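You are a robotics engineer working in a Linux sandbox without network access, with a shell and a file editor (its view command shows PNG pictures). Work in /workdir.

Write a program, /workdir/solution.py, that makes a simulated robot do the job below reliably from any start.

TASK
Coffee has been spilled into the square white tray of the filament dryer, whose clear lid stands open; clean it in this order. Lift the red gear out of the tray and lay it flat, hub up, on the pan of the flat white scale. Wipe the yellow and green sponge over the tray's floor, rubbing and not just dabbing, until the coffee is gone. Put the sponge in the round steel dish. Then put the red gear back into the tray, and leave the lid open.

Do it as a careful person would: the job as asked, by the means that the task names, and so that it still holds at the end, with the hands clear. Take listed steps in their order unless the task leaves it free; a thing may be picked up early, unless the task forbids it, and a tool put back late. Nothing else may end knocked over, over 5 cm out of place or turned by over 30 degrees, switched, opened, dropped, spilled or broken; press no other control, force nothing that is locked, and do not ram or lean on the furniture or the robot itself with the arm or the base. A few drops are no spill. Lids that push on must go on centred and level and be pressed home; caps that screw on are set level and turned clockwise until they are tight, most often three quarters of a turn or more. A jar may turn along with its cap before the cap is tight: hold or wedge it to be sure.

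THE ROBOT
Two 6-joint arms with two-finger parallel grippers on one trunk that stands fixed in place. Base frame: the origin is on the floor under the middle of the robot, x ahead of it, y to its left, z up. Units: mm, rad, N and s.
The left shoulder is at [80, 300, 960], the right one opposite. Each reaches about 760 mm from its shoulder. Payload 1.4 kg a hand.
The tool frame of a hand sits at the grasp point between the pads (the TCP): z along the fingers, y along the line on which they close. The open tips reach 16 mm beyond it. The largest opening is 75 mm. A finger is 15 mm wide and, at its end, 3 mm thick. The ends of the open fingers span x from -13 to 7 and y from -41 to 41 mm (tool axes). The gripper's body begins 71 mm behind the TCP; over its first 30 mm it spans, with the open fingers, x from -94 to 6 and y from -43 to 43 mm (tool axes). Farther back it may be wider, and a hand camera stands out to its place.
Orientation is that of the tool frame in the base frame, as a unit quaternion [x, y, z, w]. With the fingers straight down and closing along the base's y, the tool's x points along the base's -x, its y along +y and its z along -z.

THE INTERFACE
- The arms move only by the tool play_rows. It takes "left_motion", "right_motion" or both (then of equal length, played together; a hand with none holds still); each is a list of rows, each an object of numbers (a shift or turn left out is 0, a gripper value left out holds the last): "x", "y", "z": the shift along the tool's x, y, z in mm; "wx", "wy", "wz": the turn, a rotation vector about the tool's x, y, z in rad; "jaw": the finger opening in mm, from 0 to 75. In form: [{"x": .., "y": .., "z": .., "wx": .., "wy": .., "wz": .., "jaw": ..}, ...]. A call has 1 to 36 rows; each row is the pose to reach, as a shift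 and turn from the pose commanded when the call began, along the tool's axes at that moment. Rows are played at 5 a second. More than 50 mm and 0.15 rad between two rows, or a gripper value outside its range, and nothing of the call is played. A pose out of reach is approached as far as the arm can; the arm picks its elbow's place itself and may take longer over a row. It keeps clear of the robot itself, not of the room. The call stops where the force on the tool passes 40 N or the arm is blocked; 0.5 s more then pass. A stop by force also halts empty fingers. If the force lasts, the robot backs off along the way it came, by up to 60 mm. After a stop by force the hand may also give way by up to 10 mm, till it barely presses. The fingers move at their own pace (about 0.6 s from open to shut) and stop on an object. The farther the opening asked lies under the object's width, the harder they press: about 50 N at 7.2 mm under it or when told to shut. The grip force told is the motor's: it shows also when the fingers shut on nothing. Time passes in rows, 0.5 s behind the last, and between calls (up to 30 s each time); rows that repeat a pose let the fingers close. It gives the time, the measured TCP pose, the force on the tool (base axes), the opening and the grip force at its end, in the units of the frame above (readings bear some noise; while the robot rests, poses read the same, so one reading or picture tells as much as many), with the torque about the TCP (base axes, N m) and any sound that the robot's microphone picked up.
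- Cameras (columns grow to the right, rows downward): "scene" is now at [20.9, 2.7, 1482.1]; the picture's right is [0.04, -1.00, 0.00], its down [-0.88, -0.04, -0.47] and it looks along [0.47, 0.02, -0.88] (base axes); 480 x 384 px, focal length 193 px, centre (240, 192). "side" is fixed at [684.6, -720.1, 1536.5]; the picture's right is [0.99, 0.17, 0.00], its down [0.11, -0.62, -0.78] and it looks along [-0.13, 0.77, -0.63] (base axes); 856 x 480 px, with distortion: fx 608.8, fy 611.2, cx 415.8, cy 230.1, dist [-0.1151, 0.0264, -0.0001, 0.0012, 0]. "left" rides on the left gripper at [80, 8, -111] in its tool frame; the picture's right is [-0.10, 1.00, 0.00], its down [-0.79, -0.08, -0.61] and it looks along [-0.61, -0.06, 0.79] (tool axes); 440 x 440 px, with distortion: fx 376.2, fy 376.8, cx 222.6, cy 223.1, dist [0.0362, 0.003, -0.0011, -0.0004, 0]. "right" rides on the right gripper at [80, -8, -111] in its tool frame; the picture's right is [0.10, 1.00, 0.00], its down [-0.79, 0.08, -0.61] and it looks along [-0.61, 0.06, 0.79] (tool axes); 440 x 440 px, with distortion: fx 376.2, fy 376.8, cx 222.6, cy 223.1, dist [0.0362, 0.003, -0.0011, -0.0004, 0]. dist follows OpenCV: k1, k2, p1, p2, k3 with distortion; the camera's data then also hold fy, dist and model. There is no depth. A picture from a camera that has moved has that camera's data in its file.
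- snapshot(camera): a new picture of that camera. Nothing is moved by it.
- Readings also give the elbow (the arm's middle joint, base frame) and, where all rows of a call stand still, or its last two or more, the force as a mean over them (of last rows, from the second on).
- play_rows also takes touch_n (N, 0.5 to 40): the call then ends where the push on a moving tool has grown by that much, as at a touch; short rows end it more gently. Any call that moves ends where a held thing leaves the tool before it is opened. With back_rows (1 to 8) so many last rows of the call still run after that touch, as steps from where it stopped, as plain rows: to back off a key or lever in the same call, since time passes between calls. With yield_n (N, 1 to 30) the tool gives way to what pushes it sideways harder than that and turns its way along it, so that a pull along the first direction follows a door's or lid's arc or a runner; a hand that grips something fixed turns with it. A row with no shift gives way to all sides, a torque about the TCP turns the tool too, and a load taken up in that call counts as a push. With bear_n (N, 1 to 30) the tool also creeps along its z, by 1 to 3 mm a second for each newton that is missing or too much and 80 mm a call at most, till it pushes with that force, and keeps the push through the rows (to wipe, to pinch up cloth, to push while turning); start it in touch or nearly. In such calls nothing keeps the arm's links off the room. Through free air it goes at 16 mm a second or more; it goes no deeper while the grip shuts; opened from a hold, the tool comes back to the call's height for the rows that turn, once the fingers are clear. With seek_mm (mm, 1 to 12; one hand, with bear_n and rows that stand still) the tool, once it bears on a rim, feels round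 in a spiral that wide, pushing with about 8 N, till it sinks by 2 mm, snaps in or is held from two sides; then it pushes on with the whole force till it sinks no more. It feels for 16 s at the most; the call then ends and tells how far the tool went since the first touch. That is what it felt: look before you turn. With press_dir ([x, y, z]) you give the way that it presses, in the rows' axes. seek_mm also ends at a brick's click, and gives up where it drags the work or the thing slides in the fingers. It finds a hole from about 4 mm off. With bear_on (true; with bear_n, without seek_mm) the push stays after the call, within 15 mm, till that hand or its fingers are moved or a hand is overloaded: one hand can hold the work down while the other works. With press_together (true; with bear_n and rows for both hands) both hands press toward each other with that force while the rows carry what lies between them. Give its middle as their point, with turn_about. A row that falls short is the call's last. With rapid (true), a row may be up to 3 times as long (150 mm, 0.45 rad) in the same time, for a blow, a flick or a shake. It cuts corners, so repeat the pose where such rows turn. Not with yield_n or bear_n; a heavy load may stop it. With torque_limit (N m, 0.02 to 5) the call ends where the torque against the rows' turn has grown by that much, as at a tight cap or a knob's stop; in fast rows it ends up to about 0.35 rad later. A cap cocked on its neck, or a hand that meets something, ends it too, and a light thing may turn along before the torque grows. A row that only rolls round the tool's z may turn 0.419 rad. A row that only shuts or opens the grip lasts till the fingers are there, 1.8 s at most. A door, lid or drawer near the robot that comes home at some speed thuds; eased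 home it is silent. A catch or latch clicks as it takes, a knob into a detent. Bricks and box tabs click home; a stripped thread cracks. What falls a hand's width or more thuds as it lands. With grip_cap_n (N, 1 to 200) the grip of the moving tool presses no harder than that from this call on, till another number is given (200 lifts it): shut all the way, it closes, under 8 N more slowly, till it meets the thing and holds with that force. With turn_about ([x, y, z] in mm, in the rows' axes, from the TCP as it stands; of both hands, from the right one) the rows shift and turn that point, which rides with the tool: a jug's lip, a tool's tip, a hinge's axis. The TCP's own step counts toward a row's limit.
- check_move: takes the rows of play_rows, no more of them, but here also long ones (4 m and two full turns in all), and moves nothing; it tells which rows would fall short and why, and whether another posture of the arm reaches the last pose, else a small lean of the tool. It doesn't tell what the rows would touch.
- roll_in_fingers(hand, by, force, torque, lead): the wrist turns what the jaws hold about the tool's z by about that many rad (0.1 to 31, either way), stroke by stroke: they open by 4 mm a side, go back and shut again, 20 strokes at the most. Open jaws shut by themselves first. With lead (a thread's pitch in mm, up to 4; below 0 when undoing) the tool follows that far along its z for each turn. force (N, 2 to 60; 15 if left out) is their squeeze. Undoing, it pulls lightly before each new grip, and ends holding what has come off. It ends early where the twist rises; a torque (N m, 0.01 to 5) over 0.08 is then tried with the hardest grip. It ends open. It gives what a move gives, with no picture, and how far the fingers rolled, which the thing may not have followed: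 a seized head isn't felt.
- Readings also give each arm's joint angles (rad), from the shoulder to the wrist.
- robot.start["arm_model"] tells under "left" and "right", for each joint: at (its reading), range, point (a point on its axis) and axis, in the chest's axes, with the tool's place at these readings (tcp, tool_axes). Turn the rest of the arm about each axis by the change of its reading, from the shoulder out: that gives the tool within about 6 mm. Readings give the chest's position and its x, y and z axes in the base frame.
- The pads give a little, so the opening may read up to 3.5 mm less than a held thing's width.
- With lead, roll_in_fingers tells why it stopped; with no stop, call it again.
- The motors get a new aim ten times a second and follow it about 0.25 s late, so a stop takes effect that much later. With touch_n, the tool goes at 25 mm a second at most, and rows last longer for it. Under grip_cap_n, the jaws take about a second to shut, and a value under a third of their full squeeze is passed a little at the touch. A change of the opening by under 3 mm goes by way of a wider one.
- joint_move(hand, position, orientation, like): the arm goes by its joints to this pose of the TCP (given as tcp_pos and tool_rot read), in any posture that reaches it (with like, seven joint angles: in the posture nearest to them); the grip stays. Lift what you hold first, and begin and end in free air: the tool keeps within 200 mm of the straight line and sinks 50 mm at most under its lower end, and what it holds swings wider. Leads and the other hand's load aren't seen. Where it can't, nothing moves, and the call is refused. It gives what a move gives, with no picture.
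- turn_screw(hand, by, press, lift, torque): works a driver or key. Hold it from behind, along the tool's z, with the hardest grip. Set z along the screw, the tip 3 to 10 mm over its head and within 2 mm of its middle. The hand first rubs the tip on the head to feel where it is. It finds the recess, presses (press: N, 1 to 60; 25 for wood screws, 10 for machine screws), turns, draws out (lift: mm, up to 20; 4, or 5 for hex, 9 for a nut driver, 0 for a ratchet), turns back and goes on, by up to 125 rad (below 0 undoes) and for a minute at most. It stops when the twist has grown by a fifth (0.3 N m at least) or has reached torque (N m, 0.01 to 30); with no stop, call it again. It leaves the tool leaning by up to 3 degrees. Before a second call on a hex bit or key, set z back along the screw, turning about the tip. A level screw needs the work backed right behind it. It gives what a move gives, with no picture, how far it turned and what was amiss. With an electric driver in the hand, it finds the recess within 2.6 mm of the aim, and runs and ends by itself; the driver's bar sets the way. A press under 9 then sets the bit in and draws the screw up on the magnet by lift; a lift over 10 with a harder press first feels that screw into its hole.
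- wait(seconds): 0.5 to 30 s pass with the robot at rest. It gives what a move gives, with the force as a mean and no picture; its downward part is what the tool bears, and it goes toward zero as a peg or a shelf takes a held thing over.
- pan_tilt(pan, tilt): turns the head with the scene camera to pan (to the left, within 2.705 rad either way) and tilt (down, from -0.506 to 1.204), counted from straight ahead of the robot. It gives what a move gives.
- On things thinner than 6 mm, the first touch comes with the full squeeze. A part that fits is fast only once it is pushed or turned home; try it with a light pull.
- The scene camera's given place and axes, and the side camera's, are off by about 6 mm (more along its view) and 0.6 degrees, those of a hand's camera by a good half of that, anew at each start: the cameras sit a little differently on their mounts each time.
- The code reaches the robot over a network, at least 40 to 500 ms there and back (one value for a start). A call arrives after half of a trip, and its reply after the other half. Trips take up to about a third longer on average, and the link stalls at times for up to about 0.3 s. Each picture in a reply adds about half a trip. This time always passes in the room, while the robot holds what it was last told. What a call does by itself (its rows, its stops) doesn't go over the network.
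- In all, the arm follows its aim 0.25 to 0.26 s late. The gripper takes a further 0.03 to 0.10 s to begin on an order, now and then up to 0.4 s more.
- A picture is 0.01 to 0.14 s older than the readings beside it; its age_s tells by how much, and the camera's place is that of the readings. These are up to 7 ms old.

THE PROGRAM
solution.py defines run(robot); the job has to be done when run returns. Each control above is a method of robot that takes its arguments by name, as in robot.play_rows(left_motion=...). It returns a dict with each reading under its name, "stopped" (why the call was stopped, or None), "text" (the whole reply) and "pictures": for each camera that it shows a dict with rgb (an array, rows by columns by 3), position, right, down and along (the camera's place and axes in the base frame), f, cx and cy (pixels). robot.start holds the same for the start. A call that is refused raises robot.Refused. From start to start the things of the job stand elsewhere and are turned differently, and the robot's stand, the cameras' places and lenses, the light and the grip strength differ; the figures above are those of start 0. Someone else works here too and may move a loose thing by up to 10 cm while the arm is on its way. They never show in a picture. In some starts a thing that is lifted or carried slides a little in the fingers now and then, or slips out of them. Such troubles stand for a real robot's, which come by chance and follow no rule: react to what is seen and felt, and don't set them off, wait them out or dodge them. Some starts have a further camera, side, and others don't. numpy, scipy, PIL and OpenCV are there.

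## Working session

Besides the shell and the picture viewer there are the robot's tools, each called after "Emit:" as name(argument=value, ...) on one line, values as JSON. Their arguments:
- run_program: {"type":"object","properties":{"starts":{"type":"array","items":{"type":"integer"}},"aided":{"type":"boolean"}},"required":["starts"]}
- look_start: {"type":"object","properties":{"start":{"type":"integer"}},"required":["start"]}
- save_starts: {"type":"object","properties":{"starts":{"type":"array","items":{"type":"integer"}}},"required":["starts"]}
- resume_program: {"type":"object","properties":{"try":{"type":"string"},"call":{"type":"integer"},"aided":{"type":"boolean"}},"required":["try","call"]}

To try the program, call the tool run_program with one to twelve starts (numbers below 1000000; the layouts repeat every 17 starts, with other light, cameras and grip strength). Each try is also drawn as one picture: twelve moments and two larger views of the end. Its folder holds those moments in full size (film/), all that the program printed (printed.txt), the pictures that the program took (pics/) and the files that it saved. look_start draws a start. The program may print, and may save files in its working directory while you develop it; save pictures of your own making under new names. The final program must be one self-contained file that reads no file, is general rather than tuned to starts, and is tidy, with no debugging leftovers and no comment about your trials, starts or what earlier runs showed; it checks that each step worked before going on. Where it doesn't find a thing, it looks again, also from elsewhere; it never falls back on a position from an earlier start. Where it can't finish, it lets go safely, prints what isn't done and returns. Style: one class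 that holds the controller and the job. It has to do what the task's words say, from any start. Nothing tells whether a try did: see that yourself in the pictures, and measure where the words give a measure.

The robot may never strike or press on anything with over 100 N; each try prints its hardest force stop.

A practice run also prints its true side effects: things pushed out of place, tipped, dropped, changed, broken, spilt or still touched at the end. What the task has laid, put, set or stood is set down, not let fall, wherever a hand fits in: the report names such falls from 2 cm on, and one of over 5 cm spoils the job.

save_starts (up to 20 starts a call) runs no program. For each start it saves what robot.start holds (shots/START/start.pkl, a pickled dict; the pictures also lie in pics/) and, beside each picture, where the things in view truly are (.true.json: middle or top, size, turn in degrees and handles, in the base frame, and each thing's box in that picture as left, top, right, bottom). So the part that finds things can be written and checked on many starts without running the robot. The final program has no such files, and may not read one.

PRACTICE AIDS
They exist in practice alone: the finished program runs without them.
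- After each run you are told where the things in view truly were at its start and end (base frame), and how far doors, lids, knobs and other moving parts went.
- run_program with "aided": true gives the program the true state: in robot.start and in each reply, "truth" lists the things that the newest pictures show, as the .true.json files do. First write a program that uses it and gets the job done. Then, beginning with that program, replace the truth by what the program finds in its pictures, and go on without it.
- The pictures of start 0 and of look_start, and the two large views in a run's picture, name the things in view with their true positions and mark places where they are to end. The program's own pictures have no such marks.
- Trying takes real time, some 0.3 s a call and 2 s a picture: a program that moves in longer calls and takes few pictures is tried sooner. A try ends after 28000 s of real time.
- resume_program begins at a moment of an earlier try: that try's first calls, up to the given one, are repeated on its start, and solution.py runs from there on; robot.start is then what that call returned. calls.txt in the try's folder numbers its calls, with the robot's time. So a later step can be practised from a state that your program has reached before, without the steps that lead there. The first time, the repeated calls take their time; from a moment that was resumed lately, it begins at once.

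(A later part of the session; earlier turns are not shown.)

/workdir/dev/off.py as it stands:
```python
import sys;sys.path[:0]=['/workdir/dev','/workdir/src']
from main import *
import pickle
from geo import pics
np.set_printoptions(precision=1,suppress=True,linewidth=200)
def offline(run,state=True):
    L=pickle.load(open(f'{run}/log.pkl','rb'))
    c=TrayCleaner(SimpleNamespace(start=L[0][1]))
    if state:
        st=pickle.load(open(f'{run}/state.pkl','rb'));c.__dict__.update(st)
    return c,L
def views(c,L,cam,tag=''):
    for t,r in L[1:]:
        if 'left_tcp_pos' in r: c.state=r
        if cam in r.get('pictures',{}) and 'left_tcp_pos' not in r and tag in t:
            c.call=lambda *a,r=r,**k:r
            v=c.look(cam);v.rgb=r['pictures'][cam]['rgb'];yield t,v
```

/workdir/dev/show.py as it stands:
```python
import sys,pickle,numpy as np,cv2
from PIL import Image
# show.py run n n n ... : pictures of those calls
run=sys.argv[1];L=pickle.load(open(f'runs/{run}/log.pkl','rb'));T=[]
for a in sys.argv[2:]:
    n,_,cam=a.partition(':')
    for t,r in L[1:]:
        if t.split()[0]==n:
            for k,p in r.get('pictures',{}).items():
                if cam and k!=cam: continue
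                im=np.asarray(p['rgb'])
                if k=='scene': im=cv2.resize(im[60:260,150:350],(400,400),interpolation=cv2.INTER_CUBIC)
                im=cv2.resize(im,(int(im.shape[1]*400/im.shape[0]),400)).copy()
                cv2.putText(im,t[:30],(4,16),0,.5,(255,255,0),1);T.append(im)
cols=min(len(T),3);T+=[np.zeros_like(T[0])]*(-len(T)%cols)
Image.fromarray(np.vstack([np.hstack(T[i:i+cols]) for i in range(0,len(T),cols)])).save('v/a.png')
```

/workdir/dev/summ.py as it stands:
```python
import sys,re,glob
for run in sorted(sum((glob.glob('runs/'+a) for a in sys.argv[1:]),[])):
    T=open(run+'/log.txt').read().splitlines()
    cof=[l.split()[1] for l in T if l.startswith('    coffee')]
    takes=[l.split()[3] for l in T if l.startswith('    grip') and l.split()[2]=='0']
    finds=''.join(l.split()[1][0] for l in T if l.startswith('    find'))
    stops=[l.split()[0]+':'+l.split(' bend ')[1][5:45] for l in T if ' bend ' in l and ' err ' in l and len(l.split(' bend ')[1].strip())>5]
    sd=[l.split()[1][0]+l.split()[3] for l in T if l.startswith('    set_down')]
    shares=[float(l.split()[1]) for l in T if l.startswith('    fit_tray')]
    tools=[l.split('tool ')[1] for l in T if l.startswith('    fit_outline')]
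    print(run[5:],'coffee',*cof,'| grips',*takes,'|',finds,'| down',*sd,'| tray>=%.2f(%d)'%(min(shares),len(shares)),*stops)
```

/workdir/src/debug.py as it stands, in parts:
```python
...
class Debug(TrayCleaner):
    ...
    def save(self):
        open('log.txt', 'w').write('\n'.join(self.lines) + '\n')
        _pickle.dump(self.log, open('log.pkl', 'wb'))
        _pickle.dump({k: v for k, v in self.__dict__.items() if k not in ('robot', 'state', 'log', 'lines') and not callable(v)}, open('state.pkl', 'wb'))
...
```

Emit:
run_program(starts=[40001,40002,40003,40004,40005,40006,40007,40008,40009])

```text
start 40001: the program ran to its end; ended at 177 s after 118 calls; force stops 0; side effects: none; picture: runs/026_start40001/film.png
truly, at the start (base frame, mm): printed gear middle [566.0, 134.0, 818.0], turned -45.0 degrees; parts scale pan top [391.0, 186.0, 778.0], turned -45.0 degrees; sponge middle [573.0, -151.0, 776.0]; marble dish middle [770.0, -131.0, 781.0], turned 38.0 degrees; dryer chamber top [566.0, 71.0, 809.0], turned -45.0 degrees; printed bearing block middle [396.0, 382.0, 771.0], turned -45.0 degrees; parts scale middle [378.0, 173.0, 769.0], turned -45.0 degrees; parts scale tare button middle [356.0, 74.0, 779.0], slid to -0.0 (shut 0.0, open 2.0); build plate middle [523.0, 523.0, 847.0], turned -45.0 degrees; bed carriage middle [523.0, 523.0, 836.0], slid to 0.0 (shut 0.0, open 130.0); filament dryer middle [566.0, 71.0, 802.0], turned -45.0 degrees; filament spool middle [251.0, 534.0, 782.0], turned -25.0 degrees; filament dryer lid middle [667.0, 172.0, 940.0], turned to 105.0 degrees (shut 0.0, open 105.0); filament printer middle [588.0, 557.0, 943.0], turned -45.0 degrees; print head middle [566.0, 566.0, 1017.0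], slid to 0.0 (shut -60.0, open 60.0); print head cable middle [597.0, 492.0, 1094.0]
truly, at the end (base frame, mm): printed gear middle [569.0, 96.0, 818.0], turned -39.0 degrees; parts scale pan top [391.0, 186.0, 778.0], turned -45.0 degrees; sponge middle [767.0, -136.0, 790.0]; marble dish middle [770.0, -131.0, 781.0], turned 38.0 degrees; dryer chamber top [566.0, 71.0, 809.0], turned -45.0 degrees; printed bearing block middle [396.0, 382.0, 771.0], turned -45.0 degrees; parts scale middle [378.0, 173.0, 769.0], turned -45.0 degrees; filament spool middle [251.0, 534.0, 782.0], turned -25.0 degrees; parts scale tare button middle [356.0, 74.0, 779.0], slid to -0.0 (shut 0.0, open 2.0); build plate middle [523.0, 523.0, 847.0], turned -45.0 degrees; bed carriage middle [523.0, 523.0, 836.0], slid to 0.0 (shut 0.0, open 130.0); glue stick middle [343.0, 647.0, 808.0], turned -45.0 degrees; print head middle [566.0, 566.0, 1017.0], slid to 0.0 (shut -60.0, open 60.0); print head cable middle [597.0, 492.0, 1094.0]; filament tube middle [546.0, 584.0, 1114.0]; filament dryer lid middle [667.0, 172.0, 940.0], turned to 105.0 degrees (shut 0.0, open 105.0)
truly, parts that move: parts scale tare button slides from 0 (shut) to 2 (open) mm: -0 at the start, -0 to -0 on the way, -0 at the end; bed carriage slides from 0 (shut) to 130 (open) mm: 0 at the start, 0 to 0 on the way, 0 at the end; filament dryer lid turns from 0 (shut) to 105 (open) degrees: 105 at the start, 105 to 105 on the way, 105 at the end; print head slides from -60 (shut) to 60 (open) mm: 0 at the start, 0 to 0 on the way, 0 at the end; print key slides from 0 (shut) to 2 (open) mm: -0 at the start, -0 to -0 on the way, -0 at the end; printer stop key slides from 0 (shut) to 2 (open) mm: -0 at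 the start, -0 to -0 on the way, -0 at the end; turntable switch turns from -12 (shut) to 12 (open) degrees: -12 at the start, -12 to -12 on the way, -12 at the end; turntable plate turns from 0 (shut) to 360 (open) degrees: 0 at the start, 0 to 0 on the way, 0 at the end
All steps are done.

start 40002: the program ran to its end; ended at 162 s after 120 calls; force stops 0; side effects: none; picture: runs/026_start40002/film.png
truly, at the start (base frame, mm): printed gear middle [530.0, 99.0, 818.0], turned -45.0 degrees; parts scale pan top [356.0, 151.0, 778.0], turned -45.0 degrees; sponge middle [536.0, -232.0, 776.0]; marble dish middle [690.0, -144.0, 781.0], turned 135.0 degrees; dryer chamber top [530.0, 35.0, 809.0], turned -45.0 degrees; printed bearing block middle [361.0, 346.0, 771.0], turned -45.0 degrees; printer stop key middle [508.0, 353.0, 790.0], slid to -0.0 (shut 0.0, open 2.0); parts scale middle [343.0, 138.0, 769.0], turned -45.0 degrees; build plate middle [488.0, 488.0, 847.0], turned -45.0 degrees; bed carriage middle [488.0, 488.0, 836.0], slid to 0.0 (shut 0.0, open 130.0); filament spool middle [216.0, 499.0, 782.0], turned -25.0 degrees; filament dryer lid middle [632.0, 137.0, 940.0], turned to 105.0 degrees (shut 0.0, open 105.0); filament printer middle [553.0, 522.0, 943.0], turned -45.0 degrees; parts scale tare button middle [321.0, 38.0, 779.0], slid to -0.0 (shut 0.0, open 2.0); print head middle [531.0, 531.0, 1017.0], slid to 0.0 (shut -60.0, open 60.0); print head cable middle [561.0, 456.0, 1094.0]
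truly, at the end (base frame, mm): printed gear middle [536.0, 73.0, 818.0], turned -43.0 degrees; parts scale pan top [356.0, 151.0, 778.0], turned -45.0 degrees; sponge middle [694.0, -147.0, 790.0]; marble dish middle [690.0, -144.0, 781.0], turned 135.0 degrees; dryer chamber top [530.0, 35.0, 809.0], turned -45.0 degrees; printed bearing block middle [361.0, 346.0, 771.0], turned -45.0 degrees; filament spool middle [216.0, 499.0, 782.0], turned -25.0 degrees; parts scale middle [343.0, 138.0, 769.0], turned -45.0 degrees; build plate middle [488.0, 488.0, 847.0], turned -45.0 degrees; bed carriage middle [488.0, 488.0, 836.0], slid to 0.0 (shut 0.0, open 130.0); print head middle [531.0, 531.0, 1017.0], slid to 0.0 (shut -60.0, open 60.0); print head cable middle [561.0, 456.0, 1094.0]; glue stick middle [308.0, 612.0, 808.0], turned -45.0 degrees; parts scale tare button middle [321.0, 38.0, 779.0], slid to -0.0 (shut 0.0, open 2.0); filament tube middle [511.0, 548.0, 1114.0]; printer gantry middle [540.0, 572.0, 1027.0], slid to 0.0 (shut 0.0, open 135.0)
truly, parts that move: printer stop key slides from 0 (shut) to 2 (open) mm: -0 at the start, -0 to -0 on the way, -0 at the end; bed carriage slides from 0 (shut) to 130 (open) mm: 0 at the start, 0 to 0 on the way, 0 at the end; filament dryer lid turns from 0 (shut) to 105 (open) degrees: 105 at the start, 105 to 105 on the way, 105 at the end; parts scale tare button slides from 0 (shut) to 2 (open) mm: -0 at the start, -0 to -0 on the way, -0 at the end; print head slides from -60 (shut) to 60 (open) mm: 0 at the start, 0 to 0 on the way, 0 at the end; print key slides from 0 (shut) to 2 (open) mm: -0 at the start, -0 to -0 on the way, -0 at the end; turntable switch turns from -12 (shut) to 12 (open) degrees: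 -12 at the start, -12 to -12 on the way, -12 at the end; printer gantry slides from 0 (shut) to 135 (open) mm: 0 at the start, 0 to 0 on the way, 0 at the end
All steps are done.

start 40003: the program ran to its end; ended at 169 s after 119 calls; force stops 0; side effects: none; picture: runs/026_start40003/film.png
truly, at the start (base frame, mm): printed gear middle [495.0, 134.0, 818.0], turned -45.0 degrees; parts scale pan top [320.0, 186.0, 778.0], turned -45.0 degrees; sponge middle [503.0, -204.0, 776.0]; marble dish middle [653.0, -118.0, 781.0], turned -150.0 degrees; dryer chamber top [495.0, 71.0, 809.0], turned -45.0 degrees; filament spool middle [180.0, 534.0, 782.0], turned -25.0 degrees; printer switch middle [316.0, 542.0, 786.0], turned to -12.0 degrees (shut -12.0, open 12.0); print head middle [495.0, 566.0, 1017.0], slid to 0.0 (shut -60.0, open 60.0); filament tube middle [476.0, 584.0, 1114.0]; build plate middle [453.0, 523.0, 847.0], turned -45.0 degrees; glue stick middle [272.0, 647.0, 808.0], turned -45.0 degrees; printed bearing block middle [325.0, 382.0, 771.0], turned -45.0 degrees; print head cable middle [526.0, 492.0, 1094.0]; bed carriage middle [453.0, 523.0, 836.0], slid to 0.0 (shut 0.0, open 130.0); printer gantry middle [505.0, 607.0, 1027.0], slid to 0.0 (shut 0.0, open 135.0); print key middle [448.0, 413.0, 790.0], slid to -0.0 (shut 0.0, open 2.0)
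truly, at the end (base frame, mm): printed gear middle [495.0, 102.0, 818.0], turned -41.0 degrees; parts scale pan top [320.0, 186.0, 778.0], turned -45.0 degrees; sponge middle [651.0, -120.0, 790.0]; marble dish middle [653.0, -118.0, 781.0], turned -150.0 degrees; dryer chamber top [495.0, 71.0, 809.0], turned -45.0 degrees; printed bearing block middle [325.0, 382.0, 771.0], turned -45.0 degrees; parts scale middle [308.0, 173.0, 769.0], turned -45.0 degrees; build plate middle [453.0, 523.0, 847.0], turned -45.0 degrees; bed carriage middle [453.0, 523.0, 836.0], slid to 0.0 (shut 0.0, open 130.0); filament spool middle [180.0, 534.0, 782.0], turned -25.0 degrees; parts scale tare button middle [286.0, 74.0, 779.0], slid to -0.0 (shut 0.0, open 2.0); print head cable middle [526.0, 492.0, 1094.0]; print head middle [495.0, 566.0, 1017.0], slid to 0.0 (shut -60.0, open 60.0); filament dryer lid middle [597.0, 172.0, 940.0], turned to 105.0 degrees (shut 0.0, open 105.0); filament tube middle [476.0, 584.0, 1114.0]; glue stick middle [272.0, 647.0, 808.0], turned -45.0 degrees
truly, parts that move: printer switch turns from -12 (shut) to 12 (open) degrees: -12 at the start, -12 to -12 on the way, -12 at the end; print head slides from -60 (shut) to 60 (open) mm: 0 at the start, 0 to 0 on the way, 0 at the end; bed carriage slides from 0 (shut) to 130 (open) mm: 0 at the start, 0 to 0 on the way, 0 at the end; printer gantry slides from 0 (shut) to 135 (open) mm: 0 at the start, 0 to 0 on the way, 0 at the end; print key slides from 0 (shut) to 2 (open) mm: -0 at the start, -0 to -0 on the way, -0 at the end; printer stop key slides from 0 (shut) to 2 (open) mm: -0 at the start, -0 to -0 on the way, -0 at the end; parts scale tare button slides from 0 (shut) to 2 (open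) mm: -0 at the start, -0 to -0 on the way, -0 at the end; filament dryer lid turns from 0 (shut) to 105 (open) degrees: 105 at the start, 105 to 105 on the way, 105 at the end
All steps are done.

start 40004: the program ran to its end; ended at 172 s after 118 calls; force stops 0; side effects: none; picture: runs/026_start40004/film.png
truly, at the start (base frame, mm): printed gear middle [566.0, 134.0, 818.0], turned -45.0 degrees; parts scale pan top [391.0, 186.0, 778.0], turned -45.0 degrees; sponge middle [564.0, -168.0, 776.0]; marble dish middle [740.0, -130.0, 781.0], turned 135.0 degrees; dryer chamber top [566.0, 71.0, 809.0], turned -45.0 degrees; printed bearing block middle [396.0, 382.0, 771.0], turned -45.0 degrees; parts scale middle [378.0, 173.0, 769.0], turned -45.0 degrees; build plate middle [523.0, 523.0, 847.0], turned -45.0 degrees; bed carriage middle [523.0, 523.0, 836.0], slid to 0.0 (shut 0.0, open 130.0); filament spool middle [251.0, 534.0, 782.0], turned -25.0 degrees; filament dryer middle [566.0, 71.0, 802.0], turned -45.0 degrees; filament dryer lid middle [667.0, 172.0, 940.0], turned to 105.0 degrees (shut 0.0, open 105.0); filament printer middle [588.0, 557.0, 943.0], turned -45.0 degrees; print head middle [566.0, 566.0, 1017.0], slid to 0.0 (shut -60.0, open 60.0); print head cable middle [597.0, 492.0, 1094.0]; glue stick middle [343.0, 647.0, 808.0], turned -45.0 degrees
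truly, at the end (base frame, mm): printed gear middle [568.0, 101.0, 818.0], turned -43.0 degrees; parts scale pan top [391.0, 186.0, 778.0], turned -45.0 degrees; sponge middle [741.0, -125.0, 790.0]; marble dish middle [740.0, -130.0, 781.0], turned 135.0 degrees; dryer chamber top [566.0, 71.0, 809.0], turned -45.0 degrees; printed bearing block middle [396.0, 382.0, 771.0], turned -45.0 degrees; parts scale middle [378.0, 173.0, 769.0], turned -45.0 degrees; filament spool middle [251.0, 534.0, 782.0], turned -25.0 degrees; build plate middle [523.0, 523.0, 847.0], turned -45.0 degrees; bed carriage middle [523.0, 523.0, 836.0], slid to 0.0 (shut 0.0, open 130.0); glue stick middle [343.0, 647.0, 808.0], turned -45.0 degrees; print head cable middle [597.0, 492.0, 1094.0]; print head middle [566.0, 566.0, 1017.0], slid to 0.0 (shut -60.0, open 60.0); filament tube middle [546.0, 584.0, 1114.0]; filament dryer lid middle [667.0, 172.0, 940.0], turned to 105.0 degrees (shut 0.0, open 105.0); filament dryer middle [566.0, 71.0, 802.0], turned -45.0 degrees
truly, parts that move: bed carriage slides from 0 (shut) to 130 (open) mm: 0 at the start, 0 to 0 on the way, 0 at the end; filament dryer lid turns from 0 (shut) to 105 (open) degrees: 105 at the start, 105 to 105 on the way, 105 at the end; print head slides from -60 (shut) to 60 (open) mm: 0 at the start, 0 to 0 on the way, 0 at the end; print key slides from 0 (shut) to 2 (open) mm: -0 at the start, -0 to -0 on the way, -0 at the end; printer stop key slides from 0 (shut) to 2 (open) mm: -0 at the start, -0 to -0 on the way, -0 at the end; turntable switch turns from -12 (shut) to 12 (open) degrees: -12 at the start, -12 to -12 on the way, -12 at the end; turntable plate turns from 0 (shut) to 360 (open) degrees: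 0 at the start, 0 to 0 on the way, 0 at the end; top drawer unit drawer slides from 0 (shut) to 455 (open) mm: 0 at the start, 0 to 0 on the way, 0 at the end
All steps are done.

start 40005: the program ran to its end; ended at 196 s after 120 calls; force stops 0; side effects: none; picture: runs/026_start40005/film.png
truly, at the start (base frame, mm): printed gear middle [566.0, 134.0, 818.0], turned -45.0 degrees; parts scale pan top [391.0, 186.0, 778.0], turned -45.0 degrees; sponge middle [490.0, -100.0, 776.0]; marble dish middle [699.0, -128.0, 781.0], turned -127.0 degrees; dryer chamber top [566.0, 71.0, 809.0], turned -45.0 degrees; printed bearing block middle [396.0, 382.0, 771.0], turned -45.0 degrees; parts scale middle [378.0, 173.0, 769.0], turned -45.0 degrees; print key middle [519.0, 413.0, 790.0], slid to -0.0 (shut 0.0, open 2.0); printer stop key middle [544.0, 388.0, 790.0], slid to -0.0 (shut 0.0, open 2.0); parts scale tare button middle [356.0, 74.0, 779.0], slid to -0.0 (shut 0.0, open 2.0); build plate middle [523.0, 523.0, 847.0], turned -45.0 degrees; bed carriage middle [523.0, 523.0, 836.0], slid to 0.0 (shut 0.0, open 130.0); filament dryer switch middle [447.0, 51.0, 785.0], turned to -12.0 degrees (shut -12.0, open 12.0); filament spool middle [251.0, 534.0, 782.0], turned -25.0 degrees; filament dryer middle [566.0, 71.0, 802.0], turned -45.0 degrees; filament dryer lid middle [667.0, 172.0, 940.0], turned to 105.0 degrees (shut 0.0, open 105.0)
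truly, at the end (base frame, mm): printed gear middle [567.0, 101.0, 818.0], turned -39.0 degrees; parts scale pan top [391.0, 186.0, 778.0], turned -45.0 degrees; sponge middle [695.0, -121.0, 790.0]; marble dish middle [699.0, -128.0, 781.0], turned -127.0 degrees; dryer chamber top [566.0, 71.0, 809.0], turned -45.0 degrees; printed bearing block middle [396.0, 382.0, 771.0], turned -45.0 degrees; parts scale middle [378.0, 173.0, 769.0], turned -45.0 degrees; filament spool middle [251.0, 534.0, 782.0], turned -25.0 degrees; print key middle [519.0, 413.0, 790.0], slid to -0.0 (shut 0.0, open 2.0); parts scale tare button middle [356.0, 74.0, 779.0], slid to -0.0 (shut 0.0, open 2.0); printer stop key middle [544.0, 388.0, 790.0], slid to -0.0 (shut 0.0, open 2.0); build plate middle [523.0, 523.0, 847.0], turned -45.0 degrees; bed carriage middle [523.0, 523.0, 836.0], slid to 0.0 (shut 0.0, open 130.0); filament dryer switch middle [447.0, 51.0, 785.0], turned to -12.0 degrees (shut -12.0, open 12.0); glue stick middle [343.0, 647.0, 808.0], turned -45.0 degrees; print head cable middle [597.0, 492.0, 1094.0]
truly, parts that move: print key slides from 0 (shut) to 2 (open) mm: -0 at the start, -0 to -0 on the way, -0 at the end; printer stop key slides from 0 (shut) to 2 (open) mm: -0 at the start, -0 to -0 on the way, -0 at the end; parts scale tare button slides from 0 (shut) to 2 (open) mm: -0 at the start, -0 to -0 on the way, -0 at the end; bed carriage slides from 0 (shut) to 130 (open) mm: 0 at the start, 0 to 0 on the way, 0 at the end; filament dryer switch turns from -12 (shut) to 12 (open) degrees: -12 at the start, -12 to -12 on the way, -12 at the end; filament dryer lid turns from 0 (shut) to 105 (open) degrees: 105 at the start, 105 to 105 on the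 way, 105 at the end; print head slides from -60 (shut) to 60 (open) mm: 0 at the start, 0 to 0 on the way, 0 at the end; turntable switch turns from -12 (shut) to 12 (open) degrees: -12 at the start, -12 to -12 on the way, -12 at the end
All steps are done.

start 40006: the program ran to its end; ended at 193 s after 137 calls; force stops 0; side effects: none; picture: runs/026_start40006/film.png
truly, at the start (base frame, mm): printed gear middle [601.0, 99.0, 818.0], turned -45.0 degrees; parts scale pan top [426.0, 151.0, 778.0], turned -45.0 degrees; sponge middle [571.0, -183.0, 776.0]; marble dish middle [786.0, -133.0, 781.0], turned 134.0 degrees; dryer chamber top [601.0, 35.0, 809.0], turned -45.0 degrees; printed bearing block middle [431.0, 346.0, 771.0], turned -45.0 degrees; print key middle [554.0, 378.0, 790.0], slid to -0.0 (shut 0.0, open 2.0); parts scale middle [414.0, 138.0, 769.0], turned -45.0 degrees; printer stop key middle [579.0, 353.0, 790.0], slid to -0.0 (shut 0.0, open 2.0); build plate middle [559.0, 488.0, 847.0], turned -45.0 degrees; filament spool middle [286.0, 499.0, 782.0], turned -25.0 degrees; bed carriage middle [559.0, 488.0, 836.0], slid to 0.0 (shut 0.0, open 130.0); parts scale tare button middle [392.0, 38.0, 779.0], slid to -0.0 (shut 0.0, open 2.0); glue stick middle [378.0, 612.0, 808.0], turned -45.0 degrees; filament printer middle [624.0, 522.0, 943.0], turned -45.0 degrees; print head middle [601.0, 531.0, 1017.0], slid to 0.0 (shut -60.0, open 60.0)
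truly, at the end (base frame, mm): printed gear middle [609.0, 68.0, 818.0], turned -43.0 degrees; parts scale pan top [426.0, 151.0, 778.0], turned -45.0 degrees; sponge middle [787.0, -138.0, 790.0]; marble dish middle [786.0, -133.0, 781.0], turned 134.0 degrees; dryer chamber top [601.0, 35.0, 809.0], turned -45.0 degrees; printed bearing block middle [431.0, 346.0, 771.0], turned -45.0 degrees; filament spool middle [286.0, 499.0, 782.0], turned -25.0 degrees; parts scale middle [414.0, 138.0, 769.0], turned -45.0 degrees; build plate middle [559.0, 488.0, 847.0], turned -45.0 degrees; bed carriage middle [559.0, 488.0, 836.0], slid to 0.0 (shut 0.0, open 130.0); glue stick middle [378.0, 612.0, 808.0], turned -45.0 degrees; parts scale tare button middle [392.0, 38.0, 779.0], slid to -0.0 (shut 0.0, open 2.0); print head middle [601.0, 531.0, 1017.0], slid to 0.0 (shut -60.0, open 60.0); print head cable middle [632.0, 456.0, 1094.0]; filament tube middle [582.0, 548.0, 1114.0]; printer gantry middle [611.0, 572.0, 1027.0], slid to 0.0 (shut 0.0, open 135.0)
truly, parts that move: print key slides from 0 (shut) to 2 (open) mm: -0 at the start, -0 to -0 on the way, -0 at the end; printer stop key slides from 0 (shut) to 2 (open) mm: -0 at the start, -0 to -0 on the way, -0 at the end; bed carriage slides from 0 (shut) to 130 (open) mm: 0 at the start, 0 to 0 on the way, 0 at the end; parts scale tare button slides from 0 (shut) to 2 (open) mm: -0 at the start, -0 to -0 on the way, -0 at the end; print head slides from -60 (shut) to 60 (open) mm: 0 at the start, 0 to 0 on the way, 0 at the end; printer switch turns from -12 (shut) to 12 (open) degrees: -12 at the start, -12 to -12 on the way, -12 at the end; filament dryer lid turns from 0 (shut) to 105 (open) degrees: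 105 at the start, 105 to 105 on the way, 105 at the end; printer gantry slides from 0 (shut) to 135 (open) mm: 0 at the start, 0 to 0 on the way, 0 at the end
All steps are done.

start 40007: the program ran to its end; ended at 178 s after 119 calls; force stops 0; side effects: none; picture: runs/026_start40007/film.png
truly, at the start (base frame, mm): printed gear middle [636.0, 134.0, 818.0], turned -45.0 degrees; parts scale pan top [462.0, 186.0, 778.0], turned -45.0 degrees; sponge middle [646.0, -194.0, 776.0]; marble dish middle [795.0, -107.0, 781.0], turned 125.0 degrees; dryer chamber top [636.0, 71.0, 809.0], turned -45.0 degrees; parts scale tare button middle [427.0, 74.0, 779.0], slid to -0.0 (shut 0.0, open 2.0); parts scale middle [449.0, 173.0, 769.0], turned -45.0 degrees; filament dryer switch middle [517.0, 51.0, 785.0], turned to -12.0 degrees (shut -12.0, open 12.0); printed bearing block middle [467.0, 382.0, 771.0], turned -45.0 degrees
truly, at the end (base frame, mm): printed gear middle [637.0, 102.0, 818.0], turned -42.0 degrees; parts scale pan top [462.0, 186.0, 778.0], turned -45.0 degrees; sponge middle [787.0, -110.0, 790.0]; marble dish middle [795.0, -107.0, 781.0], turned 125.0 degrees; dryer chamber top [636.0, 71.0, 809.0], turned -45.0 degrees; printed bearing block middle [467.0, 382.0, 771.0], turned -45.0 degrees; filament spool middle [322.0, 534.0, 782.0], turned -25.0 degrees; parts scale middle [449.0, 173.0, 769.0], turned -45.0 degrees; parts scale tare button middle [427.0, 74.0, 779.0], slid to -0.0 (shut 0.0, open 2.0); build plate middle [594.0, 523.0, 847.0], turned -45.0 degrees; glue stick middle [414.0, 647.0, 808.0], turned -45.0 degrees; bed carriage middle [594.0, 523.0, 836.0], slid to 0.0 (shut 0.0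, open 130.0); print head middle [637.0, 566.0, 1017.0], slid to 0.0 (shut -60.0, open 60.0); print head cable middle [667.0, 492.0, 1094.0]; filament tube middle [617.0, 584.0, 1114.0]
truly, parts that move: parts scale tare button slides from 0 (shut) to 2 (open) mm: -0 at the start, -0 to -0 on the way, -0 at the end; filament dryer switch turns from -12 (shut) to 12 (open) degrees: -12 at the start, -12 to -12 on the way, -12 at the end; print head slides from -60 (shut) to 60 (open) mm: 0 at the start, 0 to 0 on the way, 0 at the end; print key slides from 0 (shut) to 2 (open) mm: -0 at the start, -0 to -0 on the way, -0 at the end; printer stop key slides from 0 (shut) to 2 (open) mm: -0 at the start, -0 to -0 on the way, -0 at the end; bed carriage slides from 0 (shut) to 130 (open) mm: 0 at the start, 0 to 0 on the way, 0 at the end; filament dryer lid turns from 0 (shut) to 105 (open) degrees: 105 at the start, 105 to 105 on the way, 105 at the end; turntable plate turns from 0 (shut) to 360 (open) degrees: 0 at the start, 0 to 0 on the way, 0 at the end
All steps are done.

start 40008: the program ran to its end; ended at 183 s after 118 calls; force stops 0; side effects: none; picture: runs/026_start40008/film.png
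truly, at the start (base frame, mm): printed gear middle [566.0, 64.0, 818.0], turned -45.0 degrees; parts scale pan top [391.0, 115.0, 778.0], turned -45.0 degrees; sponge middle [577.0, -257.0, 776.0]; marble dish middle [704.0, -129.0, 781.0], turned 133.0 degrees; dryer chamber top [566.0, 0.0, 809.0], turned -45.0 degrees; printed bearing block middle [396.0, 311.0, 771.0], turned -45.0 degrees; print key middle [519.0, 342.0, 790.0], slid to -0.0 (shut 0.0, open 2.0); printer stop key middle [544.0, 317.0, 790.0], slid to -0.0 (shut 0.0, open 2.0); printer switch middle [387.0, 471.0, 786.0], turned to -12.0 degrees (shut -12.0, open 12.0); build plate middle [523.0, 453.0, 847.0], turned -45.0 degrees; bed carriage middle [523.0, 453.0, 836.0], slid to 0.0 (shut 0.0, open 130.0); parts scale middle [378.0, 103.0, 769.0], turned -45.0 degrees; filament spool middle [251.0, 463.0, 782.0], turned -25.0 degrees; filament printer middle [588.0, 486.0, 943.0], turned -45.0 degrees; print head middle [566.0, 495.0, 1017.0], slid to 0.0 (shut -60.0, open 60.0); glue stick middle [343.0, 576.0, 808.0], turned -45.0 degrees
truly, at the end (base frame, mm): printed gear middle [558.0, 35.0, 818.0], turned -44.0 degrees; parts scale pan top [391.0, 115.0, 778.0], turned -45.0 degrees; sponge middle [702.0, -132.0, 790.0]; marble dish middle [704.0, -129.0, 781.0], turned 134.0 degrees; dryer chamber top [566.0, 0.0, 809.0], turned -45.0 degrees; printed bearing block middle [396.0, 311.0, 771.0], turned -45.0 degrees; filament spool middle [251.0, 463.0, 782.0], turned -25.0 degrees; printer switch middle [387.0, 471.0, 786.0], turned to -12.0 degrees (shut -12.0, open 12.0); build plate middle [523.0, 453.0, 847.0], turned -45.0 degrees; bed carriage middle [523.0, 453.0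, 836.0], slid to 0.0 (shut 0.0, open 130.0); parts scale middle [378.0, 103.0, 769.0], turned -45.0 degrees; glue stick middle [343.0, 576.0, 808.0], turned -45.0 degrees; print head middle [566.0, 495.0, 1017.0], slid to 0.0 (shut -60.0, open 60.0); print head cable middle [597.0, 421.0, 1094.0]; filament tube middle [546.0, 513.0, 1114.0]; printer gantry middle [576.0, 536.0, 1027.0], slid to 0.0 (shut 0.0, open 135.0)
truly, parts that move: print key slides from 0 (shut) to 2 (open) mm: -0 at the start, -0 to -0 on the way, -0 at the end; printer stop key slides from 0 (shut) to 2 (open) mm: -0 at the start, -0 to -0 on the way, -0 at the end; printer switch turns from -12 (shut) to 12 (open) degrees: -12 at the start, -12 to -12 on the way, -12 at the end; bed carriage slides from 0 (shut) to 130 (open) mm: 0 at the start, 0 to 0 on the way, 0 at the end; print head slides from -60 (shut) to 60 (open) mm: 0 at the start, 0 to 0 on the way, 0 at the end; parts scale tare button slides from 0 (shut) to 2 (open) mm: -0 at the start, -0 to -0 on the way, -0 at the end; filament dryer lid turns from 0 (shut) to 105 (open) degrees: 105 at the start, 105 to 105 on the way, 105 at the end; turntable switch turns from -12 (shut) to 12 (open) degrees: -12 at the start, -12 to -12 on the way, -12 at the end
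All steps are done.

start 40009: the program ran to its end; ended at 215 s after 131 calls; force stops 0; side effects: none; picture: runs/026_start40009/film.png
truly, at the start (base frame, mm): printed gear middle [530.0, 170.0, 818.0], turned -45.0 degrees; parts scale pan top [356.0, 221.0, 778.0], turned -45.0 degrees; sponge middle [458.0, -71.0, 776.0]; marble dish middle [671.0, -104.0, 781.0], turned 135.0 degrees; dryer chamber top [530.0, 106.0, 809.0], turned -45.0 degrees; parts scale middle [343.0, 209.0, 769.0], turned -45.0 degrees; parts scale tare button middle [321.0, 109.0, 779.0], slid to -0.0 (shut 0.0, open 2.0); filament dryer switch middle [411.0, 86.0, 785.0], turned to -12.0 degrees (shut -12.0, open 12.0); printed bearing block middle [361.0, 417.0, 771.0], turned -45.0 degrees; filament dryer middle [530.0, 106.0, 802.0], turned -45.0 degrees; filament dryer lid middle [632.0, 208.0, 940.0], turned to 105.0 degrees (shut 0.0, open 105.0); printer stop key middle [508.0, 424.0, 790.0], slid to -0.0 (shut 0.0, open 2.0); print key middle [484.0, 448.0, 790.0], slid to -0.0 (shut 0.0, open 2.0); print head cable middle [561.0, 527.0, 1094.0]
truly, at the end (base frame, mm): printed gear middle [536.0, 137.0, 818.0], turned -44.0 degrees; parts scale pan top [356.0, 221.0, 778.0], turned -45.0 degrees; sponge middle [669.0, -101.0, 790.0]; marble dish middle [671.0, -104.0, 781.0], turned 135.0 degrees; dryer chamber top [530.0, 106.0, 809.0], turned -45.0 degrees; printed bearing block middle [361.0, 417.0, 771.0], turned -45.0 degrees; parts scale middle [343.0, 209.0, 769.0], turned -45.0 degrees; parts scale tare button middle [321.0, 109.0, 779.0], slid to -0.0 (shut 0.0, open 2.0); print key middle [484.0, 448.0, 790.0], slid to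 -0.0 (shut 0.0, open 2.0); printer stop key middle [508.0, 424.0, 790.0], slid to -0.0 (shut 0.0, open 2.0); filament spool middle [216.0, 569.0, 782.0], turned -25.0 degrees; filament dryer switch middle [411.0, 86.0, 785.0], turned to -12.0 degrees (shut -12.0, open 12.0); printer switch middle [351.0, 578.0, 786.0], turned to -12.0 degrees (shut -12.0, open 12.0); build plate middle [488.0, 559.0, 847.0], turned -45.0 degrees; bed carriage middle [488.0, 559.0, 836.0], slid to 0.0 (shut 0.0, open 130.0); filament dryer lid middle [632.0, 208.0, 940.0], turned to 105.0 degrees (shut 0.0, open 105.0)
truly, parts that move: parts scale tare button slides from 0 (shut) to 2 (open) mm: -0 at the start, -0 to -0 on the way, -0 at the end; filament dryer switch turns from -12 (shut) to 12 (open) degrees: -12 at the start, -12 to -12 on the way, -12 at the end; filament dryer lid turns from 0 (shut) to 105 (open) degrees: 105 at the start, 105 to 105 on the way, 105 at the end; printer stop key slides from 0 (shut) to 2 (open) mm: -0 at the start, -0 to -0 on the way, -0 at the end; print key slides from 0 (shut) to 2 (open) mm: -0 at the start, -0 to -0 on the way, -0 at the end; printer switch turns from -12 (shut) to 12 (open) degrees: -12 at the start, -12 to -12 on the way, -12 at the end; bed carriage slides from 0 (shut) to 130 (open) mm: 0 at the start, 0 to 0 on the way, 0 at the end; turntable switch turns from -12 (shut) to 12 (open) degrees: -12 at the start, -12 to -12 on the way, -12 at the end
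All steps are done.
```

```bash
cd /workdir; python dev/summ.py '026*'; cat dev/tint.py | head -30; python dev/tint.py $(cd runs; ls -d 026*)
```

```text
026_start40001 coffee 299 0 | grips 14.80 45.50 14.50 | tsdgsggssggsg | down T1.61 T0.13 T1.23 | tray>=0.71(3)
026_start40002 coffee 298 0 | grips 14.40 43.70 14.40 | tsdgsggssggsg | down T0.51 T2.07 T2.02 | tray>=0.75(3)
026_start40003 coffee 303 0 | grips 14.50 45.80 14.60 | tsdgsggssggsg | down T-0.12 T0.77 T0.85 | tray>=0.74(3)
026_start40004 coffee 302 0 | grips 14.50 41.40 14.70 | tsdgsggssggsg | down T1.60 T14.08 T1.51 | tray>=0.71(3)
026_start40005 coffee 300 0 | grips 14.70 44.10 14.50 | tsdgsggssggsg | down T1.39 T9.39 T8.08 | tray>=0.73(3)
026_start40006 coffee 441 0 | grips 14.60 44.40 14.40 | tsdgsgggssggsg | down T0.74 T1.57 T1.28 | tray>=0.71(3)
026_start40007 coffee 297 0 | grips 14.80 42.60 14.50 | tsdgsggssggsg | down T0.80 T0.47 T-0.31 | tray>=0.70(3)
026_start40008 coffee 293 0 | grips 14.60 43.10 14.70 | tsdgsggssggsg | down T1.50 T7.50 T0.18 | tray>=0.73(3)
026_start40009 coffee 401 0 | grips 14.30 46.40 14.70 | tsdgsgggssggsg | down T-0.71 T2.46 T-0.12 | tray>=0.74(3)
import sys;sys.path[:0]=['/workdir/dev']
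from off import *
from PIL import Image
def lands(c,v):
    sh,ax,o=c.fit_tray(v);e=yawed(c.tray_yaw)@ax.T
    v.place=c.tray+e@(v.place-o);v.axes=e@v.axes
    xs=np.arange(-7,8)*SLOT_PITCH;ys=np.arange(-78,79,2.)
    P=np.array([[[[x+d,y,0] for d in(-1.5,0,1.5)] for x in xs] for y in ys[::-1]])
    pts=P.reshape(-1,3)@yawed(c.tray_yaw).T+c.tray
    px=c.project(v,pts)
    ok=(c.in_sight(v,pts)&(c.sample(c.unhidden(v),px)>.9)).reshape(P.shape[:3]).all(2)
    t=c.sample(cv2.GaussianBlur(v.yellow,(0,0),1.2),px).reshape(P.shape[:3]).mean(2)
    return t-np.median(t[ok]),ok
if __name__=='__main__':
  rows=[]
  for run in sys.argv[1:]:
    c,L=offline('runs/'+run);row=[];txt=run
    t,v=next(views(c,L,'right','register'));t0,ok=lands(c,v);st=(t0>.15)&ok
    txt+=' pre %.2f n=%d |'%(t0[st].mean(),st.sum())
    row.append(np.where(ok,np.clip(t0*300+100,0,255),0))
    for t,v in views(c,L,'left','inspect_tray'):
        t1,ok=lands(c,v);row.append(np.where(ok,np.clip(t1*2500+100,0,255),0))
        txt+=' mean %.3f max %.3f out %.3f|'%(t1[st&ok].mean(),t1[st&ok].max(),t1[~st&ok].max())
    print(txt)
    row=[cv2.resize(r.astype(np.uint8),(180,180),interpolation=cv2.INTER_NEAREST) for r in row]
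    rows.append(np.hstack(row+[np.zeros((180,180),np.uint8)]*(6-len(row))))
  Image.fromarray(np.vstack(rows)).save('v/a.png')
026_start40001 pre 0.47 n=144 | mean -0.002 max 0.007 out 0.024|
026_start40002 pre 0.47 n=142 | mean -0.001 max 0.005 out 0.028|
026_start40003 pre 0.50 n=143 | mean 0.000 max 0.007 out 0.036|
026_start40004 pre 0.58 n=146 | mean -0.001 max 0.005 out 0.031|
026_start40005 pre 0.47 n=143 | mean 0.002 max 0.007 out 0.022|
026_start40006 pre 0.43 n=216 | mean -0.000 max 0.004 out 0.009|
026_start40007 pre 0.50 n=142 | mean -0.014 max 0.008 out 0.011|
026_start40008 pre 0.53 n=140 | mean -0.001 max 0.006 out 0.011|
026_start40009 pre 0.44 n=190 | mean -0.003 max 0.003 out 0.031|
```

View /workdir/v/a.png

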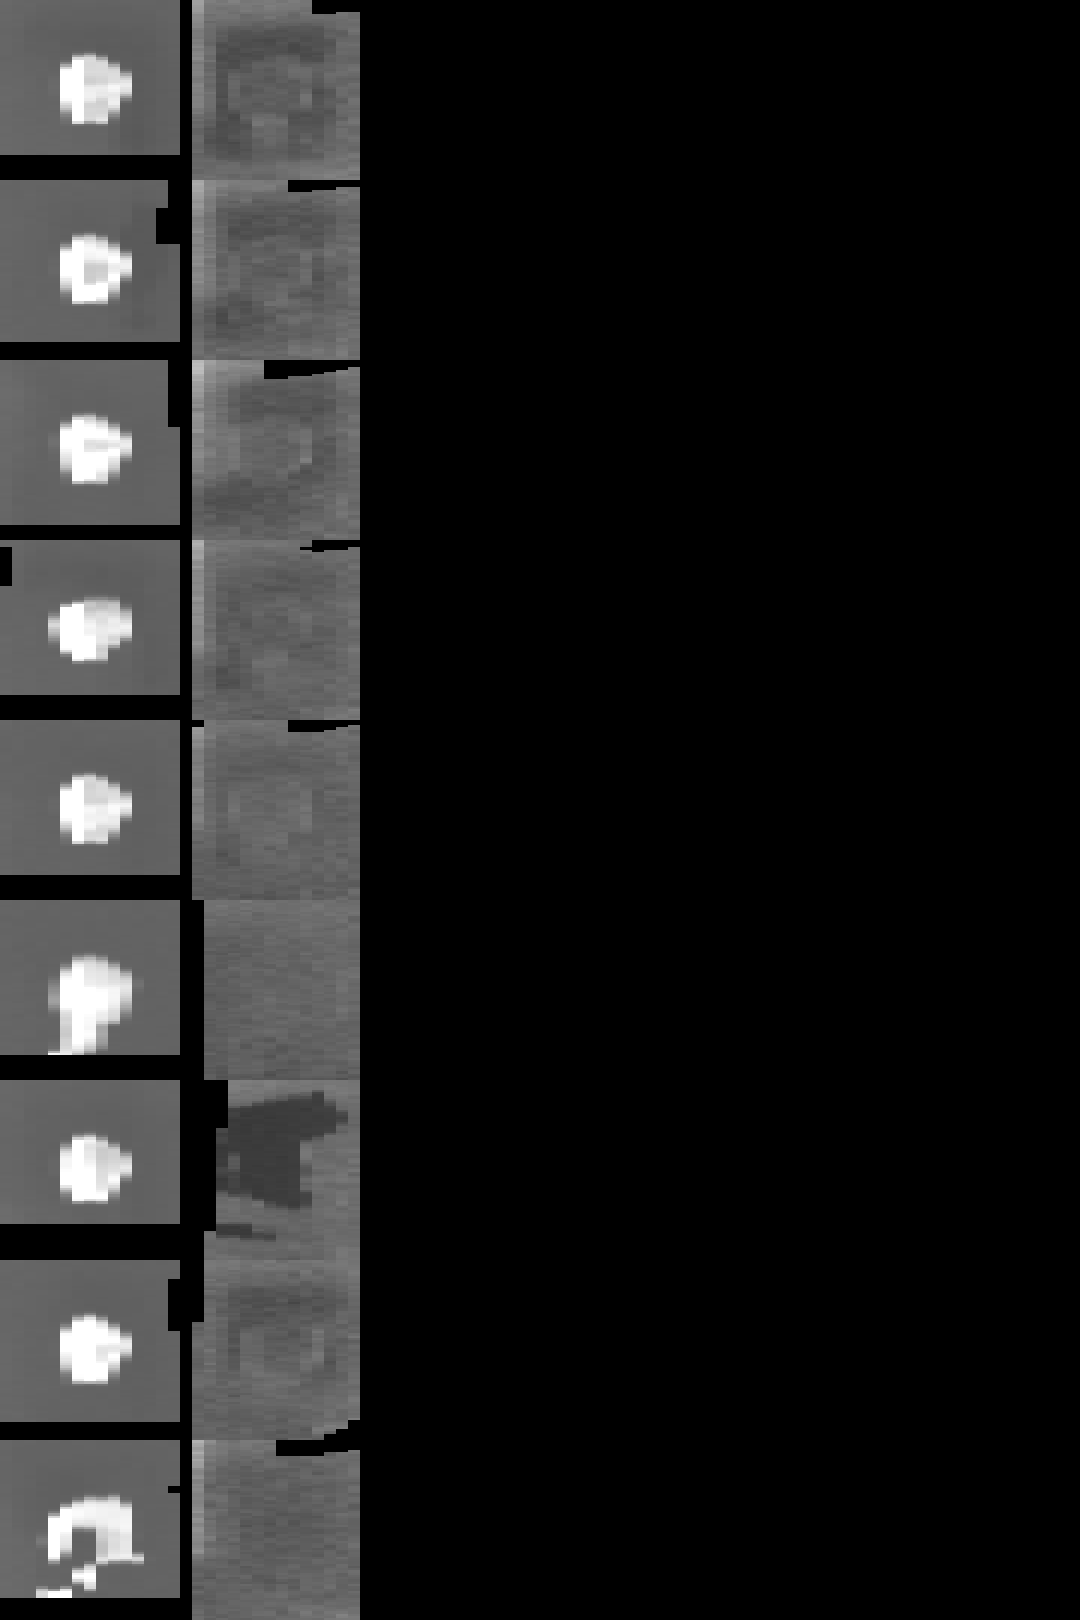

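```bash
cd /workdir; for r in 40006 40009; do grep -n 'snap' runs/026_start$r/log.txt | grep -v follow | awk '{printf "%s %s %s; ", $1,$3,$4}' | cut -d: -f2- | sed 's/; [0-9]*:/; /g'; echo; done; sed -n 31,80p runs/026_start40009/log.txt | grep -v snap | cut -c1-150
```

```text
2 left survey; 4 left survey; 6 right survey; 8 right survey; 11 scene find<survey; 12 scene find<survey; 13 scene find<survey; 14 scene find<nearest; 15 scene find<nearest; 17 left register<survey; 19 scene on_pan<put_gear; 20 scene find<nearest; 34 scene on_pan<put_gear; 35 scene find<nearest; 46 scene on_pan<lay_gear; 49 scene on_pan<lay_gear; 50 left set_down<lay_gear; 54 left set_down<lay_gear; 55 scene set_down<lay_gear; 59 scene find<nearest; 60 scene on_pan<lay_gear; 62 right register<wipe; 64 scene find<nearest; 66 right size_up_sponge<take_sponge; 69 right take_sponge<wipe; 71 right take_sponge<wipe; 99 left register<inspect_tray; 101 scene lay_sponge<put_sponge; 102 right set_down<lay_sponge; 106 right set_down<lay_sponge; 107 scene set_down<lay_sponge; 111 scene find<nearest; 112 scene find<nearest; 126 left set_down<lay_gear; 130 left set_down<lay_gear; 131 scene set_down<lay_gear; 135 scene find<nearest; 136 scene find<nearest; 137 scene find<nearest; 

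2 left survey; 4 left survey; 6 right survey; 8 right survey; 11 scene find<survey; 12 scene find<survey; 13 scene find<survey; 14 scene find<nearest; 15 scene find<nearest; 17 left register<survey; 19 scene on_pan<put_gear; 20 scene find<nearest; 26 scene on_pan<put_gear; 27 scene find<nearest; 38 scene on_pan<lay_gear; 41 scene on_pan<lay_gear; 42 left set_down<lay_gear; 46 left set_down<lay_gear; 47 scene set_down<lay_gear; 51 scene find<nearest; 52 scene on_pan<lay_gear; 54 right register<wipe; 56 scene find<nearest; 58 right size_up_sponge<take_sponge; 61 right take_sponge<wipe; 63 right take_sponge<wipe; 91 left register<inspect_tray; 93 scene lay_sponge<put_sponge; 94 right set_down<lay_sponge; 99 right set_down<lay_sponge; 100 scene set_down<lay_sponge; 104 scene find<nearest; 105 scene find<nearest; 119 left set_down<lay_gear; 123 left set_down<lay_gear; 124 scene set_down<lay_gear; 129 scene find<nearest; 130 scene find<nearest; 131 scene find<nearest; 

    spot_pan [353.3,216.1,778.] 44.00
    find gear [520.3,165.8,809.]
    best_pose 14.00 [518.7,167.4,835.7] head -47.00 tilt 14.00 gap 27.16 bend 0.81
21 28.1s l take_gear<put_gear to [513.,173.,890.] d 283.00 err [-1.2,0.2,-1.3] 0.60 F [-5.1,2.3,0.4] jaw 35.70 0.20 bend 0.69 
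    measure [477.8,99.4,810.5] [0.1,-0.1,-0.] 1.00 tool [-11.5,-75.2,83.8]
23 30.0s l relax<let_go to [512.,173.,889.] d 0.00 err [-0.4,-0.4,-1.2] 0.60 F [-5.3,2.6,-0.1] jaw 35.70 0.00 bend 0.67 
    grip 24 36.00 35.70 0.10 [512.,172.8,887.8] 
25 34.2s l park<let_go to [284.,322.,960.] d 282.00 err [-0.1,-1.8,1.5] 0.50 F [2.6,-1.6,0.2] jaw 35.70 0.00 bend 1.63 
    spot_pan [353.3,216.1,778.] 44.00
    find gear [475.5,90.3,809.]
    best_pose 12.00 [474.1,91.7,835.7] head -47.00 tilt 12.00 gap 19.26 bend 0.89
28 38.6s l take_gear<put_gear to [469.,98.,890.] d 298.00 err [-0.9,0.3,-1.6] 0.40 F [-6.,3.2,0.5] jaw 35.70 0.00 bend 0.79 
    measure [478.5,99.8,811.7] [0.3,0.6,-0.1] 1.00 tool [9.7,9.3,76.7]
30 41.0s l take_gear<put_gear to [477.,101.,862.] d 28.00 err [0.2,0.8,-0.6] 0.40 F [-6.6,2.1,1.3] jaw 35.70 0.10 bend 0.81 
    measure [479.9,101.8,810.4] [-0.1,0.4,-0.] 0.97 tool [8.5,1.8,50.6]
32 43.2s l take_gear<put_gear to [479.,103.,847.] d 15.00 err [1.,0.6,0.9] 0.20 F [-0.4,-1.2,1.3] jaw 35.70 0.00 bend 0.85 
    measure [479.8,101.8,810.3] [0.4,0.,-0.] 0.83 tool [6.,-1.2,37.3]
34 45.5s l take_gear<put_gear to [479.,102.,837.] d 11.00 err [0.1,-0.6,-0.1] 0.50 F [-1.1,0.8,1.5] jaw 35.70 0.10 bend 0.86 
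35 47.1s l bear_down<take_gear to [479.,102.,837.] d 0.00 err [-0.8,-0.1,-2.] 0.30 F [-3.7,2.2,2.5] jaw 35.70 0.00 bend 0.86 
    measure [478.6,99.6,809.9] [0.4,0.,-0.] 0.82 tool [3.6,-1.4,24.8]
    grip 37 0 14.30 28.50 [479.4,101.4,835.3] 
    spot_pan [353.3,218.1,778.] 44.00
39 52.6s l rise<carry to [479.,101.,893.] d 57.00 err [-0.9,-0.7,-2.3] 0.60 F [-0.1,1.8,-0.6] jaw 14.30 28.80 bend 0.66 
40 55.2s l carry<lay_gear to [354.,220.,893.] d 172.00 err [-0.1,0.5,2.6] 0.30 F [3.6,-1.5,0.] jaw 14.30 28.50 bend 1.67 
    spot_pan [352.7,216.8,778.] 47.00
43 58.7s l set_down<lay_gear to [354.,220.,819.] d 76.00 err [-0.9,1.7,-2.] 0.80 F [0.6,-1.,1.2] jaw 14.30 28.70 bend 1.83 
44 60.6s l touch_down<set_down to [354.,220.,795.] d 22.00 err [3.3,-1.4,7.1] 0.40 F [1.4,0.7,7.3] jaw 14.20 32.20 bend 1.85 
45 62.2s l relax<touch_down to [357.,218.,803.] d 0.00 err [0.,-0.1,0.2] 0.00 F [-2.5,0.2,2.6] jaw 14.20 32.50 bend 1.85 
    set_down True rest -0.71
    grip 48 36.00 35.90 0.00 [357.4,218.3,802.7] 
49 67.0s l rise<park to [357.,218.,890.] d 88.00 err [-0.9,-0.9,1.5] 0.40 F [0.2,0.5,-1.4] jaw 35.90 0.10 bend 1.66 
50 69.8s l park<let_go to [284.,322.,960.] d 145.00 err [0.8,-2.1,2.8] 0.60 F [0.4,-1.,-1.9] jaw 35.90 0.10 bend 1.63 
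    find gear [355.8,206.,778.]
    spot_pan [353.3,216.1,778.] 44.00
```

```bash
cd /workdir; python dev/show.py 026_start40009 17 22 54 91 94 131; cp v/a.png v/b.png; python dev/show.py 026_start40006 17 62 99; python -c "
from PIL import Image
a=Image.open('v/b.png');b=Image.open('v/a.png');c=Image.new('RGB',(1200,1200));c.paste(a,(0,0));c.paste(b,(0,800));c.save('v/a.png')"
```

```text
(no output)
```

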